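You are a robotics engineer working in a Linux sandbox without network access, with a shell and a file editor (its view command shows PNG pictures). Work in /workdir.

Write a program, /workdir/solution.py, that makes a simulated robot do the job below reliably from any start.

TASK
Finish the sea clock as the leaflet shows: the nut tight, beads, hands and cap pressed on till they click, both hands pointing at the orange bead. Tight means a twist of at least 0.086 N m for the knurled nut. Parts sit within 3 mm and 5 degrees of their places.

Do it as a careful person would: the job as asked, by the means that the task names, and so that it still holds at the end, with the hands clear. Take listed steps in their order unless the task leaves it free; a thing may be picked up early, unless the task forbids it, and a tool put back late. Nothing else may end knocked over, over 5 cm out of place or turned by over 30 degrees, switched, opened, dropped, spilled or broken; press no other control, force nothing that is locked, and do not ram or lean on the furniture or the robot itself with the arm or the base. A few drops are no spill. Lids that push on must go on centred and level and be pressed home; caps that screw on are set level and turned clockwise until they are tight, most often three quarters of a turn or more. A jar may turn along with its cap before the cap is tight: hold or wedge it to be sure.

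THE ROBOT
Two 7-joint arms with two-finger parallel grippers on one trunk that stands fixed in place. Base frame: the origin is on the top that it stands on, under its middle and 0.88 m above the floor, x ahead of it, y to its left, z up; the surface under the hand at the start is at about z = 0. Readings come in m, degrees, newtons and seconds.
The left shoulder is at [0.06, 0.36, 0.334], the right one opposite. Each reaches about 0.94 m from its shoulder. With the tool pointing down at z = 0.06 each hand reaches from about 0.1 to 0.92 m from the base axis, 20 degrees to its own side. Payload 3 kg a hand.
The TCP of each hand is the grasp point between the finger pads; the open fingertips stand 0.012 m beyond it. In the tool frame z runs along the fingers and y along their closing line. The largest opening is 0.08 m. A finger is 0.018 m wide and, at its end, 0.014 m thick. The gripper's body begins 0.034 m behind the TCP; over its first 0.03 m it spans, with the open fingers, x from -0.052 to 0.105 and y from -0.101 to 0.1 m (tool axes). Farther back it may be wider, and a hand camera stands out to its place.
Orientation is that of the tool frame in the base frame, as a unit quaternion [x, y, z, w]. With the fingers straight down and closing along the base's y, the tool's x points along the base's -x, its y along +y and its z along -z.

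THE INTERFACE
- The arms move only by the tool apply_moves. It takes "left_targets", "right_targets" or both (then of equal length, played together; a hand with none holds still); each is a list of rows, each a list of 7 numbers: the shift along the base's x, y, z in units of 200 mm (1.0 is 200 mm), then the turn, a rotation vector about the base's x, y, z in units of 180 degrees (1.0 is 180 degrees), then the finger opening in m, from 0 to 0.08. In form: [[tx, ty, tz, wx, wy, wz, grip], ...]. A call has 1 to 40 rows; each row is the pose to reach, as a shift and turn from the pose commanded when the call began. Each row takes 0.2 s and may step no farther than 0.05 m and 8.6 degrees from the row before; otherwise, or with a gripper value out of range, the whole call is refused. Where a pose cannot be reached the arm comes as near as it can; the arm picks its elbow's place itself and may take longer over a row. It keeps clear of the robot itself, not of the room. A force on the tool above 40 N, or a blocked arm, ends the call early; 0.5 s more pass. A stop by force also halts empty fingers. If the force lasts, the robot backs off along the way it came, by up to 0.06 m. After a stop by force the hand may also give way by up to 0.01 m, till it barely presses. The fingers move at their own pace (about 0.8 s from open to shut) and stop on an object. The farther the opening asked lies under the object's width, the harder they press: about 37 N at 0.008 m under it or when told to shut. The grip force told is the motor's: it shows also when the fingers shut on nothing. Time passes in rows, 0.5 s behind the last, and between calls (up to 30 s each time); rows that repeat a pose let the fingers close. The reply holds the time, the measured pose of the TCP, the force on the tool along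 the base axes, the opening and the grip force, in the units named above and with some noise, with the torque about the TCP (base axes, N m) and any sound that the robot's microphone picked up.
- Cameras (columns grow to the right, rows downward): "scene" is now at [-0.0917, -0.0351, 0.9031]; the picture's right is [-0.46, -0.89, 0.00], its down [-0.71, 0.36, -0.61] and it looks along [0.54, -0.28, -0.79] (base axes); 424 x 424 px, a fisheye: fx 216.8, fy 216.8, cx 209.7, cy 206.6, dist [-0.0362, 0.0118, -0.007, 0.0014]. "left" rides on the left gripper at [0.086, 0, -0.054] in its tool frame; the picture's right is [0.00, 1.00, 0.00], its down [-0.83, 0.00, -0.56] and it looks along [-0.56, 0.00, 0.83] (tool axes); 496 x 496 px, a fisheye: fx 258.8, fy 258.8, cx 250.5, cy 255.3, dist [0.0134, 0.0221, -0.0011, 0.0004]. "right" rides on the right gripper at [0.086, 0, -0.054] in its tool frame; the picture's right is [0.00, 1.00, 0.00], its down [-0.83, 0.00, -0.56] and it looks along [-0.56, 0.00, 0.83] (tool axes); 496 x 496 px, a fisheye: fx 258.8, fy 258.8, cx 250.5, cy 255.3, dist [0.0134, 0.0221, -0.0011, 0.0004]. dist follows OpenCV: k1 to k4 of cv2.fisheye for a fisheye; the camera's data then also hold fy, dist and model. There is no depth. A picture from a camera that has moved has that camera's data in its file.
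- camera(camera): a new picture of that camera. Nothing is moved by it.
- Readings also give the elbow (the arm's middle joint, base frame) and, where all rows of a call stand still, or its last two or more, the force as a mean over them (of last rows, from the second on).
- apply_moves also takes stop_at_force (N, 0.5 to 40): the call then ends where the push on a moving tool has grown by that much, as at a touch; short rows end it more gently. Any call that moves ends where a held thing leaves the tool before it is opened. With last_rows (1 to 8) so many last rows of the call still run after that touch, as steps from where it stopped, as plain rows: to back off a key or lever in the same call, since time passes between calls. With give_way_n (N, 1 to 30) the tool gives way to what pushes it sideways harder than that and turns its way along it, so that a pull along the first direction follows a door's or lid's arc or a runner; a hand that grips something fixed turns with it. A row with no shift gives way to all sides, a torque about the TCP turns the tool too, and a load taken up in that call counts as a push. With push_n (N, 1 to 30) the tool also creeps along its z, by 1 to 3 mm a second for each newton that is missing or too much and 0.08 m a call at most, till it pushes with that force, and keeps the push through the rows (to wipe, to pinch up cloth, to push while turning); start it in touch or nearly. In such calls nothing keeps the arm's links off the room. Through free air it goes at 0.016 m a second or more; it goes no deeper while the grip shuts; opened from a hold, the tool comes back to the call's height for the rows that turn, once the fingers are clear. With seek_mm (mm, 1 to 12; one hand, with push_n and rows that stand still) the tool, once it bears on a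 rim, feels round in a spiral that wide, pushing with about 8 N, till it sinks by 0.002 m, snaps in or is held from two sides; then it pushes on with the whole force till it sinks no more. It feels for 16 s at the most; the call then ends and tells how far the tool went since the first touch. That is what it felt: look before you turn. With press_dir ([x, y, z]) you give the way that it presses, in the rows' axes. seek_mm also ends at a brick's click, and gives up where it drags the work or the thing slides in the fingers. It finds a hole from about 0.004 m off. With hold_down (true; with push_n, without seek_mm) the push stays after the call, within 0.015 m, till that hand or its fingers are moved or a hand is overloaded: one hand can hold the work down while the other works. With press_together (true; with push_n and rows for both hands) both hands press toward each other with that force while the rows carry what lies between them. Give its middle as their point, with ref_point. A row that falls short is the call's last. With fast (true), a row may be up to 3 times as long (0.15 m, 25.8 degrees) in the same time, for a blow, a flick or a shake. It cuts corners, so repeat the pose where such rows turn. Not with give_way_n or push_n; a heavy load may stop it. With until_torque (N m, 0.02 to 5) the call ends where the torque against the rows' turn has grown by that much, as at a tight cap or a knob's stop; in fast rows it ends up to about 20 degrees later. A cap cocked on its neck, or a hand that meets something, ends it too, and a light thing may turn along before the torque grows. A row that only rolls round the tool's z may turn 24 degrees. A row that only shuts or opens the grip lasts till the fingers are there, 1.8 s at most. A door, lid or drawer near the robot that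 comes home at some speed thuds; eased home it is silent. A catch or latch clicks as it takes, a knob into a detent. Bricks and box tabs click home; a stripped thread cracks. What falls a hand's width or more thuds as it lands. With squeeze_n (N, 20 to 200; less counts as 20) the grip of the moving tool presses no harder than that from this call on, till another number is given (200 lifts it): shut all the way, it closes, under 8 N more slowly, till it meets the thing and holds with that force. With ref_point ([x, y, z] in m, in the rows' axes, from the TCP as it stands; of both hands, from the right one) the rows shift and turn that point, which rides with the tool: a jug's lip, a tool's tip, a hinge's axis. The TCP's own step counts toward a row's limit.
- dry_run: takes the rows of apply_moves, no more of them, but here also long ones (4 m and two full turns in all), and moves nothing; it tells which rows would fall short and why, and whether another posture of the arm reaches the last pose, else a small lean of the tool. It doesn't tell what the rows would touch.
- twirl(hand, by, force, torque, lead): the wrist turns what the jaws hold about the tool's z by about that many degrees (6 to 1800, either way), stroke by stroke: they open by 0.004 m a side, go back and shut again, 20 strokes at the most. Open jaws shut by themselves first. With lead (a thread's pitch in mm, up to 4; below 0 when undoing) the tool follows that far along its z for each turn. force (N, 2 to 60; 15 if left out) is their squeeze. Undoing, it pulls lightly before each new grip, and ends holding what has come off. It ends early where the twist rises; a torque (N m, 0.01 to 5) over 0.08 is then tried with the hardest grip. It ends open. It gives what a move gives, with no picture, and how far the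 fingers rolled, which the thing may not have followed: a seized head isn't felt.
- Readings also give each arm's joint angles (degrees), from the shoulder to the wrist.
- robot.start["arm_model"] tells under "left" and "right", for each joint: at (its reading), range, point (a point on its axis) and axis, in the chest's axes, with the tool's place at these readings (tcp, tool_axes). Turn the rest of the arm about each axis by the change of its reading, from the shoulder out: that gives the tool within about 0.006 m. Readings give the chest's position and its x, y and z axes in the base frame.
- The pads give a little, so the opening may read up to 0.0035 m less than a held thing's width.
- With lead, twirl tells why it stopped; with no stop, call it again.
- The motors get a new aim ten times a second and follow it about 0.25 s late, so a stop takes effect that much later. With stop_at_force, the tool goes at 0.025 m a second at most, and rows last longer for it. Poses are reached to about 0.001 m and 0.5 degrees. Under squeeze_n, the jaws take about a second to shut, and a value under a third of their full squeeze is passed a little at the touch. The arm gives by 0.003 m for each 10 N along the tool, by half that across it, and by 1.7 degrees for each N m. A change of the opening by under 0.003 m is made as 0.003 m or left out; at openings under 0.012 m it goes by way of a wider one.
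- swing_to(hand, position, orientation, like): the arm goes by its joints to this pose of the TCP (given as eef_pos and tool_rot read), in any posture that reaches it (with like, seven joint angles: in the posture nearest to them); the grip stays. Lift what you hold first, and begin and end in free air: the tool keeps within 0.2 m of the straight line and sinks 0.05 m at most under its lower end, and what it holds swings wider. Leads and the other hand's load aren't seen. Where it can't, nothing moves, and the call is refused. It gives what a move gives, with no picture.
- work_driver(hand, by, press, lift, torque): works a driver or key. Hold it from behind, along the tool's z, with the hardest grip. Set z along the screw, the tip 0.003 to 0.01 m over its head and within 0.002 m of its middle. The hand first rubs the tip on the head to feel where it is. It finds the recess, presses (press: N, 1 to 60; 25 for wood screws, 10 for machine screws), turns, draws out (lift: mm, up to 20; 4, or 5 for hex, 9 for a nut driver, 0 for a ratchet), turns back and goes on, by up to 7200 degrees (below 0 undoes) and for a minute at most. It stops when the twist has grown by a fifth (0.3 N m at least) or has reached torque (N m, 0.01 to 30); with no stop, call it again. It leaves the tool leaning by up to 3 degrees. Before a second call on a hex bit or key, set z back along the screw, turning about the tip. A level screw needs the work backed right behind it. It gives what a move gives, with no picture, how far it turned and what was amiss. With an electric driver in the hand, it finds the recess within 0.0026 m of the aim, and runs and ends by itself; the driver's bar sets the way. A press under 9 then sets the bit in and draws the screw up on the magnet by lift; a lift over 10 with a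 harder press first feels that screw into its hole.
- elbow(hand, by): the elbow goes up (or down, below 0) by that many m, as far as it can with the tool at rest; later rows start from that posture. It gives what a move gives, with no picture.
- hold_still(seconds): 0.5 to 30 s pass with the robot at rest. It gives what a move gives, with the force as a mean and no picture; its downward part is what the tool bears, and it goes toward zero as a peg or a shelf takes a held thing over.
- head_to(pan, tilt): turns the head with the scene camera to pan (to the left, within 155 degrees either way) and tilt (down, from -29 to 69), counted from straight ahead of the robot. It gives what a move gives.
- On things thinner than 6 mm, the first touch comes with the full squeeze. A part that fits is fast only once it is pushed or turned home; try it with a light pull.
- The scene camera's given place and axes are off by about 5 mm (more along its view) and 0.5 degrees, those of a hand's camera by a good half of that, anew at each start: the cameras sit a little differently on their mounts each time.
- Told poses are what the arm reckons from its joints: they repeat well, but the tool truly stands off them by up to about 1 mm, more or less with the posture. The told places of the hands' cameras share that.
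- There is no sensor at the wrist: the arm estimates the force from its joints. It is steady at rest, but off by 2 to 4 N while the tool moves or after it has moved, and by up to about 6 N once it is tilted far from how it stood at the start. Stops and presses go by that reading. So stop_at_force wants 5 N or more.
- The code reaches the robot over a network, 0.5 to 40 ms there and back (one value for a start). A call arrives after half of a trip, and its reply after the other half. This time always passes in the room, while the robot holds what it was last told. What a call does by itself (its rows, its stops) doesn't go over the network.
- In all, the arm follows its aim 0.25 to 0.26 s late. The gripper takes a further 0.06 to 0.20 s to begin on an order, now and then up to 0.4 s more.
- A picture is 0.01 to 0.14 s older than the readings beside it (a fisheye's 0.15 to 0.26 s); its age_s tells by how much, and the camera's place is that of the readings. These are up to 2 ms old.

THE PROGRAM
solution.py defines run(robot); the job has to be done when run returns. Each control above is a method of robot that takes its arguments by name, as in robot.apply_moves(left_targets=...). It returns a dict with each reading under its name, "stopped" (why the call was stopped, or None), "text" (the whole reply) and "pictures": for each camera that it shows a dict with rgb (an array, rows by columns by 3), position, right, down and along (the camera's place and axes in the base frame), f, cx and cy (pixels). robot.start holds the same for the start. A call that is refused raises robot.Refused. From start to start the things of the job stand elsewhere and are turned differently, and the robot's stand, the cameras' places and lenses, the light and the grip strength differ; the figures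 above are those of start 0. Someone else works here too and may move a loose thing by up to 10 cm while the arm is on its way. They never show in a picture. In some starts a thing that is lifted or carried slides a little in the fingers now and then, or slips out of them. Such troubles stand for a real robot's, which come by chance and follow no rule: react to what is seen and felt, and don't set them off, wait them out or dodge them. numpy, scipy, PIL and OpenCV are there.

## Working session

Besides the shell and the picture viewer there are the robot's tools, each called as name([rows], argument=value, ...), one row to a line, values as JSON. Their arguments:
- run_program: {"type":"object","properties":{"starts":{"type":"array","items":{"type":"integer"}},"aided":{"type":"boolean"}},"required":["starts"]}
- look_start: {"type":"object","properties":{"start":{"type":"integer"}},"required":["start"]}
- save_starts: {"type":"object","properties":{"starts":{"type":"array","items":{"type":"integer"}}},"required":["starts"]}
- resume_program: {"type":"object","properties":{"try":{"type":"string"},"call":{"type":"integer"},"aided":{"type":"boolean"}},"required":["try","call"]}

Start 0 reads:
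t: 0.0
left_eef_pos: [0.3098, 0.2694, 0.3258]
left_tool_rot: [0.0, 1.0, 0.001, 0.001]
left_force: [0.0, 0.0, 0.0]
left_ft_torque: [0.0, 0.0, 0.0]
left_grip_width: 0.0799
left_gripper_force: 0.1
left_joint angles: [4.0, -56.7, 14.6, 164.2, 12.6, 72.0, 8.1]
left_elbow: [-0.1609, 0.355, 0.5739]
right_eef_pos: [0.4744, -0.1011, 0.3391]
right_tool_rot: [0.0, 1.0, 0.0, 0.0]
right_force: [0.0, 0.0, 0.0]
right_ft_torque: [0.0, 0.0, 0.0]
right_grip_width: 0.0799
right_gripper_force: 0.1
right_joint angles: [25.6, -10.4, 6.1, 129.3, 1.3, 61.0, 31.0]
right_elbow: [0.078, -0.342, 0.6601]
chest position: [-0.0001, -0.0, 0.3338]
chest axes: [[1.0, 0.0, 0.0], [0.0, 1.0, 0.0], [0.0, 0.0, 1.0]]
head pan, tilt: [-27.2, 52.5]
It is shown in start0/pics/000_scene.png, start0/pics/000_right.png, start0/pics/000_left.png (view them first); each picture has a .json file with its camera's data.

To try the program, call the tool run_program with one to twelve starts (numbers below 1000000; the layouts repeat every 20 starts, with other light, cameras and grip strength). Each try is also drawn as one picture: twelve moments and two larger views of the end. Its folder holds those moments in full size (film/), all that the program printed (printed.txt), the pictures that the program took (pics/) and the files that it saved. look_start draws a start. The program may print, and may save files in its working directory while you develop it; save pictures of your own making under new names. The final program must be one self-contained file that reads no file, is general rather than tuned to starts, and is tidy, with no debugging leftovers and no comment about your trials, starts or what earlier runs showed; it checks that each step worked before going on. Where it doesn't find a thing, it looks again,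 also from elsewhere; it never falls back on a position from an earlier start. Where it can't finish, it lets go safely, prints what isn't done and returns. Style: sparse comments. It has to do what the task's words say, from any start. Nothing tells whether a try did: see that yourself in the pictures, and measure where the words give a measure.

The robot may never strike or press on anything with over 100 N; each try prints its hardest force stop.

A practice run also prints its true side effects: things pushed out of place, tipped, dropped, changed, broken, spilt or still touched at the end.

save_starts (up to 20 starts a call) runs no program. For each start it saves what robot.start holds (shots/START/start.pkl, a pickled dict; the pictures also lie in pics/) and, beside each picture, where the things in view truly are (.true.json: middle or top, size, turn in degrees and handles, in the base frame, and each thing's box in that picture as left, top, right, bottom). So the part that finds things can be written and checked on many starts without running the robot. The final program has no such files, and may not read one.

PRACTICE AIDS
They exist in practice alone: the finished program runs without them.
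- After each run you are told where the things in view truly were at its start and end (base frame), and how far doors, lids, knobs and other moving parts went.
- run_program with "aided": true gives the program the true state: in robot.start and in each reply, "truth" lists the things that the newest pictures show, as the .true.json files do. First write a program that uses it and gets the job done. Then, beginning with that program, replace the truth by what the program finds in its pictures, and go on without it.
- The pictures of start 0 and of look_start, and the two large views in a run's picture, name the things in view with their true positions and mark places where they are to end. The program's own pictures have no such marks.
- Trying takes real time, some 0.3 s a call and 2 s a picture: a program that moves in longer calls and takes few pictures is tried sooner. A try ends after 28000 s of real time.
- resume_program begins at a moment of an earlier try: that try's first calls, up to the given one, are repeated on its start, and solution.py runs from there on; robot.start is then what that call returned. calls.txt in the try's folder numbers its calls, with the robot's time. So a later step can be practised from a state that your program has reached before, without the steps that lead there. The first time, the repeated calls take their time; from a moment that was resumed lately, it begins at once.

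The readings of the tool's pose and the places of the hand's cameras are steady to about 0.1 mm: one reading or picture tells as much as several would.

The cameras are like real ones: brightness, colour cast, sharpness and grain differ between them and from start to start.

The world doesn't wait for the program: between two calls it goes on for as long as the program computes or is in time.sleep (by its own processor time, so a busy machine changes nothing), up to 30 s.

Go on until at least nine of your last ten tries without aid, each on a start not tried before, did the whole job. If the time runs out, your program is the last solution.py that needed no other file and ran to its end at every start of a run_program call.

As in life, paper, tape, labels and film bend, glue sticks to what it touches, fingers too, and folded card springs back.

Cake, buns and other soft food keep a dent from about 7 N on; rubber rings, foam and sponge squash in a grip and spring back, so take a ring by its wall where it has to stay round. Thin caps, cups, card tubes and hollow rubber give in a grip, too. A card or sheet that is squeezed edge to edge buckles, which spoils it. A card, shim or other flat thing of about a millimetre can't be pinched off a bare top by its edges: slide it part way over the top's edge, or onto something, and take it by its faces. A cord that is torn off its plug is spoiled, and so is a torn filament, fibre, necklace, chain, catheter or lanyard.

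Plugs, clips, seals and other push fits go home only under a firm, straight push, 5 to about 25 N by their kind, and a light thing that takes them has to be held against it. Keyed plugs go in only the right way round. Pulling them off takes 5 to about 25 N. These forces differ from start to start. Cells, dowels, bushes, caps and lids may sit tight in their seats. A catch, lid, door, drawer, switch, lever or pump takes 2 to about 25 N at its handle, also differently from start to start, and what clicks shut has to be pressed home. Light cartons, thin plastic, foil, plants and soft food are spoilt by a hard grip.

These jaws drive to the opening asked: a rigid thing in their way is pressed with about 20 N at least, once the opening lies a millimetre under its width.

```bash
cd /workdir; ls -laR . | head -100; cat start0/pics/*.json; nproc; free -g; python3 -V
```

```text
.:
total 16
drwxr-xr-x  4 agent agent 4096 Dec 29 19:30 .
drwxr-xr-x 22 root  root  4096 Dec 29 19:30 ..
drwxr-xr-x  2 agent agent 4096 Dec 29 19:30 pics
drwxr-xr-x  3 agent agent 4096 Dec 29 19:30 start0

./pics:
total 8
drwxr-xr-x 2 agent agent 4096 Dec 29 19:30 .
drwxr-xr-x 4 agent agent 4096 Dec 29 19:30 ..

./start0:
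total 12
drwxr-xr-x 3 agent agent 4096 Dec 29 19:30 .
drwxr-xr-x 4 agent agent 4096 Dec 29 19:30 ..
drwxr-xr-x 2 agent agent 4096 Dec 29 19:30 pics

./start0/pics:
total 928
drwxr-xr-x 2 agent agent   4096 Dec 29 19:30 .
drwxr-xr-x 3 agent agent   4096 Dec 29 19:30 ..
-rw-r--r-- 1 agent agent    270 Jan  1  1970 000_left.json
-rw-r--r-- 1 agent agent 336288 Jan  1  1970 000_left.png
-rw-r--r-- 1 agent agent    272 Jan  1  1970 000_right.json
-rw-r--r-- 1 agent agent 316052 Jan  1  1970 000_right.png
-rw-r--r-- 1 agent agent    277 Jan  1  1970 000_scene.json
-rw-r--r-- 1 agent agent 269555 Jan  1  1970 000_scene.png
{"position": [0.2236, 0.2694, 0.3796], "right": [-0.0009, 1.0, 0.0016], "down": [0.8271, -0.0002, 0.562], "along": [0.562, 0.0018, -0.8271], "f": 258.8, "cx": 250.5, "cy": 255.3, "fy": 258.8, "dist": [0.0134, 0.0221, -0.0011, 0.0004], "model": "fisheye", "age_s": 0.189}{"position": [0.3883, -0.1006, 0.3929], "right": [-0.0013, 1.0, 0.0007], "down": [0.8273, 0.0007, 0.5617], "along": [0.5617, 0.0013, -0.8273], "f": 258.8, "cx": 250.5, "cy": 255.3, "fy": 258.8, "dist": [0.0134, 0.0221, -0.0011, 0.0004], "model": "fisheye", "age_s": 0.229}{"position": [-0.0917, -0.0351, 0.9031], "right": [-0.4564, -0.8898, 0.0], "down": [-0.7055, 0.3619, -0.6093], "along": [0.5421, -0.2781, -0.7929], "f": 216.8, "cx": 209.7, "cy": 206.6, "fy": 216.8, "dist": [-0.0362, 0.0118, -0.007, 0.0014], "model": "fisheye", "age_s": 0.216}2
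               total        used        free      shared  buff/cache   available
Mem:               3           0           3           0           0           3
Swap:              0           0           0
Python 3.13.15
```

View /workdir/start0/pics/000_scene.png

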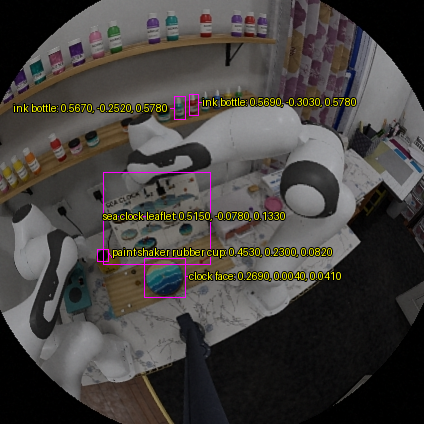

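View /workdir/start0/pics/000_right.png

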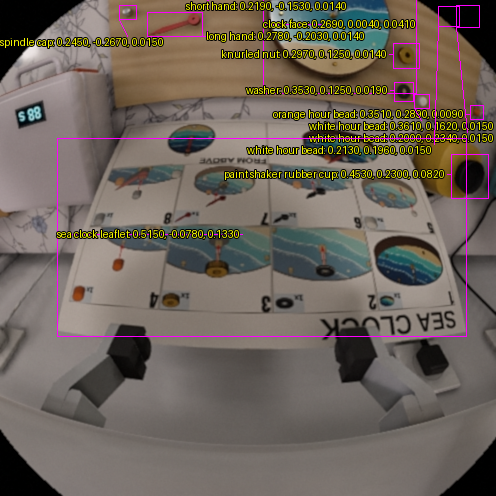

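View /workdir/start0/pics/000_left.png

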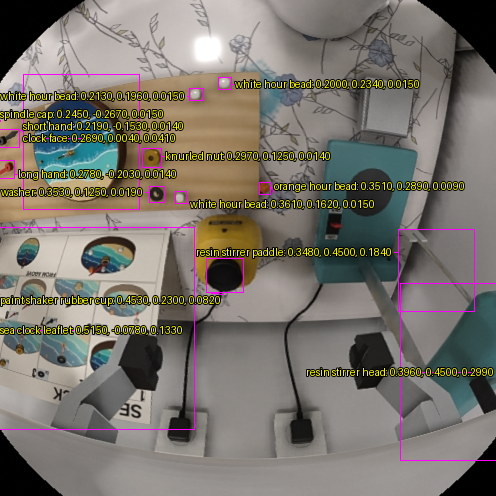

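save_starts(starts=[0,1,2,3,4,5,6,7,8,9,10,11,12,13,14,15,16,17,18,19])

```text
shots/0: start.pkl, pics/000_scene.true.json, pics/000_right.true.json, pics/000_left.true.json
shots/1: start.pkl, pics/000_scene.true.json, pics/000_right.true.json, pics/000_left.true.json
shots/2: start.pkl, pics/000_scene.true.json, pics/000_right.true.json, pics/000_left.true.json
shots/3: start.pkl, pics/000_scene.true.json, pics/000_right.true.json, pics/000_left.true.json
shots/4: start.pkl, pics/000_scene.true.json, pics/000_right.true.json, pics/000_left.true.json
shots/5: start.pkl, pics/000_scene.true.json, pics/000_right.true.json, pics/000_left.true.json
shots/6: start.pkl, pics/000_scene.true.json, pics/000_right.true.json, pics/000_left.true.json
shots/7: start.pkl, pics/000_scene.true.json, pics/000_right.true.json, pics/000_left.true.json
shots/8: start.pkl, pics/000_scene.true.json, pics/000_right.true.json, pics/000_left.true.json
shots/9: start.pkl, pics/000_scene.true.json, pics/000_right.true.json, pics/000_left.true.json
shots/10: start.pkl, pics/000_scene.true.json, pics/000_right.true.json, pics/000_left.true.json
shots/11: start.pkl, pics/000_scene.true.json, pics/000_right.true.json, pics/000_left.true.json
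shots/12: start.pkl, pics/000_scene.true.json, pics/000_right.true.json, pics/000_left.true.json
shots/13: start.pkl, pics/000_scene.true.json, pics/000_right.true.json, pics/000_left.true.json
shots/14: start.pkl, pics/000_scene.true.json, pics/000_right.true.json, pics/000_left.true.json
shots/15: start.pkl, pics/000_scene.true.json, pics/000_right.true.json, pics/000_left.true.json
shots/16: start.pkl, pics/000_scene.true.json, pics/000_right.true.json, pics/000_left.true.json
shots/17: start.pkl, pics/000_scene.true.json, pics/000_right.true.json, pics/000_left.true.json
shots/18: start.pkl, pics/000_scene.true.json, pics/000_right.true.json, pics/000_left.true.json
shots/19: start.pkl, pics/000_scene.true.json, pics/000_right.true.json, pics/000_left.true.json
```

look_start(start=1)

```text
t: 0.0
left_eef_pos: [0.4732, 0.3296, 0.3643]
left_tool_rot: [0.0, 1.0, 0.0, 0.0]
left_force: [0.0, 0.0, 0.0]
left_ft_torque: [0.0, 0.0, 0.0]
left_grip_width: 0.08
left_gripper_force: 0.1
left_joint angles: [-1.3, -24.8, 5.0, 139.2, 2.3, 65.5, 2.3]
left_elbow: [0.0019, 0.3509, 0.6549]
right_eef_pos: [0.4683, -0.1249, 0.315]
right_tool_rot: [-0.001, 1.0, 0.0, 0.0]
right_force: [0.0, 0.0, 0.0]
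right_ft_torque: [0.0, 0.0, 0.0]
right_grip_width: 0.08
right_gripper_force: 0.1
right_joint angles: [23.0, -12.0, 6.7, 134.7, 1.6, 57.2, 28.6]
right_elbow: [0.0689, -0.346, 0.66]
chest position: [-0.0, 0.0002, 0.3337]
chest axes: [[1.0, 0.0, 0.0], [0.0, 1.0, 0.0], [0.0, 0.0, 1.0]]
head pan, tilt: [-11.3, 68.8]
pictures: runs/002_start1/pics/000_scene.png, runs/002_start1/pics/000_right.png, runs/002_start1/pics/000_left.png
```

```bash
cd /workdir; ls -R shots/0; for f in shots/0/pics/*.true.json; do echo $f; cat $f; echo; done; python3 -c "
import pickle
d=pickle.load(open('shots/0/start.pkl','rb'))
for k,v in d.items():
    if k=='pictures':
        for c,p in v.items(): print(c,{a:(b if a!='rgb' else b.shape) for a,b in p.items()})
    else: print(k,v)
"; pip list 2>/dev/null
```

```text
shots/0:
pics
start.pkl

shots/0/pics:
000_left.json
000_left.png
000_left.true.json
000_right.json
000_right.png
000_right.true.json
000_scene.json
000_scene.png
000_scene.true.json
shots/0/pics/000_left.true.json
{"time_s": 0.0, "things": [{"name": "clock face", "centre": [0.269, 0.004, 0.041], "size": [0.164, 0.164, 0.064], "yaw": 94.0, "tilt": 0, "foot_top_z": [0.009, 0.073], "box": [23, 74, 139, 209]}, {"name": "washer", "centre": [0.353, 0.125, 0.019], "size": [0.023, 0.023, 0.003], "yaw": -90.0, "tilt": 0, "foot_top_z": [0.017, 0.02], "box": [149, 186, 164, 202]}, {"name": "knurled nut", "centre": [0.297, 0.125, 0.014], "size": [0.024, 0.024, 0.009], "yaw": -90.0, "tilt": 0, "foot_top_z": [0.009, 0.018], "box": [142, 148, 161, 167]}, {"name": "short hand", "centre": [0.219, -0.153, 0.014], "size": [0.016, 0.054, 0.01], "yaw": 10.0, "tilt": 0, "foot_top_z": [0.009, 0.019], "box": [-4, 129, 19, 147]}, {"name": "long hand", "centre": [0.278, -0.203, 0.014], "size": [0.016, 0.078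, 0.01], "yaw": -169.0, "tilt": 0, "foot_top_z": [0.009, 0.019], "box": [-8, 160, 14, 178]}, {"name": "spindle cap", "centre": [0.245, -0.267, 0.015], "size": [0.013, 0.013, 0.012], "yaw": -25.0, "tilt": 0, "foot_top_z": [0.009, 0.021], "box": [-27, 156, -17, 167]}, {"name": "orange hour bead", "centre": [0.351, 0.289, 0.009], "size": [0.015, 0.015, 0.012], "yaw": 3.0, "tilt": 43, "foot_top_z": [-0.002, 0.02], "box": [259, 182, 270, 194]}, {"name": "white hour bead", "centre": [0.361, 0.162, 0.015], "size": [0.015, 0.015, 0.012], "yaw": 25.0, "tilt": 0, "foot_top_z": [0.009, 0.021], "box": [175, 191, 186, 203]}, {"name": "white hour bead", "centre": [0.2, 0.234, 0.015], "size": [0.015, 0.015, 0.012], "yaw": 41.0, "tilt": 0, "foot_top_z": [0.009, 0.021], "box": [218, 77, 231, 89]}, {"name": "white hour bead", "centre": [0.213, 0.196, 0.015], "size": [0.015, 0.015, 0.012], "yaw": 82.0, "tilt": 0, "foot_top_z": [0.009, 0.021], "box": [189, 88, 203, 100]}, {"name": "resin stirrer head", "centre": [0.396, 0.45, 0.299], "handles": [[0.353, 0.45, 0.357]], "moves": "slides", "axis": [0.0, 0.0, -1.0], "now": 0.0, "shut_open": [0.0, 0.11], "box": [400, 283, 559, 460]}, {"name": "resin stirrer paddle", "centre": [0.348, 0.45, 0.184], "moves": "turns", "axis": [0.0, 0.0, 1.0], "pivot": [0.348, 0.45, 0.2], "now": 0.0, "shut_open": [0.0, 360.0], "box": [398, 229, 474, 311]}, {"name": "sea clock leaflet", "centre": [0.515, -0.078, 0.133], "size": [0.42, 0.193, 0.265], "yaw": -91.0, "tilt": 0, "foot_top_z": [0.0, 0.265], "box": [-48, 227, 194, 429]}, {"name": "paint shaker rubber cup", "centre": [0.453, 0.23, 0.082], "moves": "slides", "axis": [0.0, 0.0, -1.0], "now": -0.0, "shut_open": [0.0, 0.004], "box": [206, 258, 243, 292]}, {"name": "ink bottle", "centre": [0.567, -0.252, 0.578],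 "size": [0.028, 0.028, 0.076], "yaw": -100.0, "tilt": 0, "foot_top_z": [0.54, 0.616]}, {"name": "ink bottle", "centre": [0.569, -0.303, 0.578], "size": [0.028, 0.028, 0.076], "yaw": -58.0, "tilt": 0, "foot_top_z": [0.54, 0.616]}]}
shots/0/pics/000_right.true.json
{"time_s": 0.0, "things": [{"name": "clock face", "centre": [0.269, 0.004, 0.041], "size": [0.164, 0.164, 0.064], "yaw": 94.0, "tilt": 0, "foot_top_z": [0.009, 0.073], "box": [263, -47, 416, 93]}, {"name": "washer", "centre": [0.353, 0.125, 0.019], "size": [0.023, 0.023, 0.003], "yaw": -90.0, "tilt": 0, "foot_top_z": [0.017, 0.02], "box": [394, 82, 413, 101]}, {"name": "knurled nut", "centre": [0.297, 0.125, 0.014], "size": [0.024, 0.024, 0.009], "yaw": -90.0, "tilt": 0, "foot_top_z": [0.009, 0.018], "box": [393, 43, 419, 68]}, {"name": "short hand", "centre": [0.219, -0.153, 0.014], "size": [0.016, 0.054, 0.01], "yaw": 10.0, "tilt": 0, "foot_top_z": [0.009, 0.019], "box": [186, -23, 230, -7]}, {"name": "long hand", "centre": [0.278, -0.203, 0.014], "size": [0.016, 0.078, 0.01], "yaw": -169.0, "tilt": 0, "foot_top_z": [0.009, 0.019], "box": [147, 12, 202, 36]}, {"name": "spindle cap", "centre": [0.245, -0.267, 0.015], "size": [0.013, 0.013, 0.012], "yaw": -25.0, "tilt": 0, "foot_top_z": [0.009, 0.021], "box": [119, 5, 136, 19]}, {"name": "orange hour bead", "centre": [0.351, 0.289, 0.009], "size": [0.015, 0.015, 0.012], "yaw": 3.0, "tilt": 43, "foot_top_z": [-0.002, 0.02], "box": [470, 105, 483, 119]}, {"name": "white hour bead", "centre": [0.361, 0.162, 0.015], "size": [0.015, 0.015, 0.012], "yaw": 25.0, "tilt": 0, "foot_top_z": [0.009, 0.021], "box": [414, 94, 429, 108]}, {"name": "white hour bead", "centre": [0.2, 0.234, 0.015], "size": [0.015, 0.015, 0.012], "yaw": 41.0, "tilt": 0, "foot_top_z": [0.009, 0.021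], "box": [456, 5, 479, 27]}, {"name": "white hour bead", "centre": [0.213, 0.196, 0.015], "size": [0.015, 0.015, 0.012], "yaw": 82.0, "tilt": 0, "foot_top_z": [0.009, 0.021], "box": [438, 6, 459, 26]}, {"name": "resin stirrer head", "centre": [0.396, 0.45, 0.299], "handles": [[0.353, 0.45, 0.357]], "moves": "slides", "axis": [0.0, 0.0, -1.0], "now": 0.0, "shut_open": [0.0, 0.11]}, {"name": "resin stirrer paddle", "centre": [0.348, 0.45, 0.184], "moves": "turns", "axis": [0.0, 0.0, 1.0], "pivot": [0.348, 0.45, 0.2], "now": 0.0, "shut_open": [0.0, 360.0]}, {"name": "sea clock leaflet", "centre": [0.515, -0.078, 0.133], "size": [0.42, 0.193, 0.265], "yaw": -91.0, "tilt": 0, "foot_top_z": [0.0, 0.265], "box": [57, 138, 466, 336]}, {"name": "paint shaker rubber cup", "centre": [0.453, 0.23, 0.082], "moves": "slides", "axis": [0.0, 0.0, -1.0], "now": -0.0, "shut_open": [0.0, 0.004], "box": [451, 154, 488, 198]}, {"name": "ink bottle", "centre": [0.567, -0.252, 0.578], "size": [0.028, 0.028, 0.076], "yaw": -100.0, "tilt": 0, "foot_top_z": [0.54, 0.616]}, {"name": "ink bottle", "centre": [0.569, -0.303, 0.578], "size": [0.028, 0.028, 0.076], "yaw": -58.0, "tilt": 0, "foot_top_z": [0.54, 0.616]}]}
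shots/0/pics/000_scene.true.json
{"time_s": 0.0, "things": [{"name": "clock face", "centre": [0.269, 0.004, 0.041], "size": [0.164, 0.164, 0.064], "yaw": 94.0, "tilt": 0, "foot_top_z": [0.009, 0.073], "box": [144, 258, 185, 297]}, {"name": "washer", "centre": [0.353, 0.125, 0.019], "size": [0.023, 0.023, 0.003], "yaw": -90.0, "tilt": 0, "foot_top_z": [0.017, 0.02]}, {"name": "knurled nut", "centre": [0.297, 0.125, 0.014], "size": [0.024, 0.024, 0.009], "yaw": -90.0, "tilt": 0, "foot_top_z": [0.009, 0.018]}, {"name": "short hand", "centre": [0.219, -0.153, 0.014], "size": [0.016, 0.054, 0.01], "yaw": 10.0, "tilt": 0, "foot_top_z": [0.009, 0.019]}, {"name": "long hand", "centre": [0.278, -0.203, 0.014], "size": [0.016, 0.078, 0.01], "yaw": -169.0, "tilt": 0, "foot_top_z": [0.009, 0.019]}, {"name": "spindle cap", "centre": [0.245, -0.267, 0.015], "size": [0.013, 0.013, 0.012], "yaw": -25.0, "tilt": 0, "foot_top_z": [0.009, 0.021]}, {"name": "orange hour bead", "centre": [0.351, 0.289, 0.009], "size": [0.015, 0.015, 0.012], "yaw": 3.0, "tilt": 43, "foot_top_z": [-0.002, 0.02]}, {"name": "white hour bead", "centre": [0.361, 0.162, 0.015], "size": [0.015, 0.015, 0.012], "yaw": 25.0, "tilt": 0, "foot_top_z": [0.009, 0.021]}, {"name": "white hour bead", "centre": [0.2, 0.234, 0.015], "size": [0.015, 0.015, 0.012], "yaw": 41.0, "tilt": 0, "foot_top_z": [0.009, 0.021]}, {"name": "white hour bead", "centre": [0.213, 0.196, 0.015], "size": [0.015, 0.015, 0.012], "yaw": 82.0, "tilt": 0, "foot_top_z": [0.009, 0.021]}, {"name": "resin stirrer head", "centre": [0.396, 0.45, 0.299], "handles": [[0.353, 0.45, 0.357]], "moves": "slides", "axis": [0.0, 0.0, -1.0], "now": 0.0, "shut_open": [0.0, 0.11]}, {"name": "resin stirrer paddle", "centre": [0.348, 0.45, 0.184], "moves": "turns", "axis":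 [0.0, 0.0, 1.0], "pivot": [0.348, 0.45, 0.2], "now": 0.0, "shut_open": [0.0, 360.0]}, {"name": "sea clock leaflet", "centre": [0.515, -0.078, 0.133], "size": [0.42, 0.193, 0.265], "yaw": -91.0, "tilt": 0, "foot_top_z": [0.0, 0.265], "box": [103, 172, 210, 264]}, {"name": "paint shaker rubber cup", "centre": [0.453, 0.23, 0.082], "moves": "slides", "axis": [0.0, 0.0, -1.0], "now": -0.0, "shut_open": [0.0, 0.004], "box": [97, 249, 108, 261]}, {"name": "ink bottle", "centre": [0.567, -0.252, 0.578], "size": [0.028, 0.028, 0.076], "yaw": -100.0, "tilt": 0, "foot_top_z": [0.54, 0.616], "box": [174, 96, 185, 119]}, {"name": "ink bottle", "centre": [0.569, -0.303, 0.578], "size": [0.028, 0.028, 0.076], "yaw": -58.0, "tilt": 0, "foot_top_z": [0.54, 0.616], "box": [189, 94, 198, 115]}]}
stopped None
text t: 0.0
left_eef_pos: [0.3098, 0.2694, 0.3258]
left_tool_rot: [0.0, 1.0, 0.001, 0.001]
left_force: [0.0, 0.0, 0.0]
left_ft_torque: [0.0, 0.0, 0.0]
left_grip_width: 0.0799
left_gripper_force: 0.1
left_joint angles: [4.0, -56.7, 14.6, 164.2, 12.6, 72.0, 8.1]
left_elbow: [-0.1609, 0.355, 0.5739]
right_eef_pos: [0.4744, -0.1011, 0.3391]
right_tool_rot: [0.0, 1.0, 0.0, 0.0]
right_force: [0.0, 0.0, 0.0]
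right_ft_torque: [0.0, 0.0, 0.0]
right_grip_width: 0.0799
right_gripper_force: 0.1
right_joint angles: [25.6, -10.4, 6.1, 129.3, 1.3, 61.0, 31.0]
right_elbow: [0.078, -0.342, 0.6601]
chest position: [-0.0001, -0.0, 0.3338]
chest axes: [[1.0, 0.0, 0.0], [0.0, 1.0, 0.0], [0.0, 0.0, 1.0]]
head pan, tilt: [-27.2, 52.5]
t 0.0
left_eef_pos [0.3098, 0.2694, 0.3258]
left_tool_rot [0.0, 1.0, 0.001, 0.001]
left_force [0.0, 0.0, 0.0]
left_ft_torque [0.0, 0.0, 0.0]
left_grip_width 0.0799
left_gripper_force 0.1
left_joint angles [4.0, -56.7, 14.6, 164.2, 12.6, 72.0, 8.1]
left_elbow [-0.1609, 0.355, 0.5739]
right_eef_pos [0.4744, -0.1011, 0.3391]
right_tool_rot [0.0, 1.0, 0.0, 0.0]
right_force [0.0, 0.0, 0.0]
right_ft_torque [0.0, 0.0, 0.0]
right_grip_width 0.0799
right_gripper_force 0.1
right_joint angles [25.6, -10.4, 6.1, 129.3, 1.3, 61.0, 31.0]
right_elbow [0.078, -0.342, 0.6601]
chest position [-0.0001, -0.0, 0.3338]
chest axes [[1.0, 0.0, 0.0], [0.0, 1.0, 0.0], [0.0, 0.0, 1.0]]
head pan, tilt [-27.2, 52.5]
scene {'position': array([-0.0917, -0.0351,  0.9031]), 'right': array([-0.4564, -0.8898,  0.    ]), 'down': array([-0.7055,  0.3619, -0.6093]), 'along': array([ 0.5421, -0.2781, -0.7929]), 'f': 216.8, 'cx': 209.7, 'cy': 206.6, 'fy': 216.8, 'dist': array([-0.0362,  0.0118, -0.007 ,  0.0014]), 'model': 'fisheye', 'age_s': 0.216, 'rgb': (424, 424, 3)}
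right {'position': array([ 0.3883, -0.1006,  0.3929]), 'right': array([-1.3e-03,  1.0e+00,  7.0e-04]), 'down': array([8.273e-01, 7.000e-04, 5.617e-01]), 'along': array([ 0.5617,  0.0013, -0.8273]), 'f': 258.8, 'cx': 250.5, 'cy': 255.3, 'fy': 258.8, 'dist': array([ 0.0134,  0.0221, -0.0011,  0.0004]), 'model': 'fisheye', 'age_s': 0.229, 'rgb': (496, 496, 3)}
left {'position': array([0.2236, 0.2694, 0.3796]), 'right': array([-9.0e-04,  1.0e+00,  1.6e-03]), 'down': array([ 8.271e-01, -2.000e-04,  5.620e-01]), 'along': array([ 0.562 ,  0.0018, -0.8271]), 'f': 258.8, 'cx': 250.5, 'cy': 255.3, 'fy': 258.8, 'dist': array([ 0.0134,  0.0221, -0.0011,  0.0004]), 'model': 'fisheye', 'age_s': 0.189, 'rgb': (496, 496, 3)}
arm_model {'left': {'at': [3.96, -56.7, 14.56, 164.17, 12.65, 72.05, 8.14], 'range': [[-164.0, 164.0], [-99.0, 99.0], [-164.0, 164.0], [6.0, 174.0], [-164.0, 164.0], [-33.0, 179.0], [-209.0, 119.0]], 'point': [[0.06, 0.36, 0.0], [0.06, 0.36, 0.0], [-0.2035, 0.3782, 0.1735], [-0.1612, 0.3545, 0.2403], [0.2225, 0.2816, 0.1987], [0.2225, 0.2816, 0.1987], [0.3097, 0.2693, 0.0918]], 'axis': [[0.0, 0.0, -1.0], [0.0691, 0.9976, 0.0], [0.8338, -0.0577, -0.549], [0.2045, 0.9561, 0.2101], [-0.9421, 0.1339, 0.3075], [0.1413, 0.99, 0.0018], [-0.001, -0.0016, 1.0]], 'slides': [False, False, False, False, False, False, False], 'tcp': [0.3098, 0.2695, -0.0082], 'tool_axes': [[-1.0, -0.0003, -0.001], [-0.0003, 1.0, 0.0016], [0.001, 0.0016, -1.0]]}, 'right': {'at': [25.64, -10.38, 6.1, 129.26, 1.25, 61.04, 31.01], 'range': [[-164.0, 164.0], [-99.0, 99.0], [-164.0, 164.0], [6.0, 174.0], [-164.0, 164.0], [-33.0, 179.0], [-209.0, 119.0]], 'point': [[0.06, -0.36, 0.0], [0.06, -0.36, 0.0], [0.0087, -0.3846, 0.3109], [0.0776, -0.3418, 0.3256], [0.3988, -0.1464, 0.2121], [0.3988, -0.1464,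 0.2121], [0.4743, -0.101, 0.1051]], 'axis': [[0.0, 0.0, 1.0], [-0.4327, 0.9015, 0.0], [-0.1624, -0.078, 0.9836], [-0.5245, 0.8512, -0.0192], [0.7499, 0.4513, -0.4837], [-0.5156, 0.8568, 0.0], [0.0005, 0.0003, -1.0]], 'slides': [False, False, False, False, False, False, False], 'tcp': [0.4744, -0.101, 0.0051], 'tool_axes': [[-1.0, -0.0005, -0.0005], [-0.0005, 1.0, 0.0003], [0.0005, 0.0003, -1.0]]}}
```

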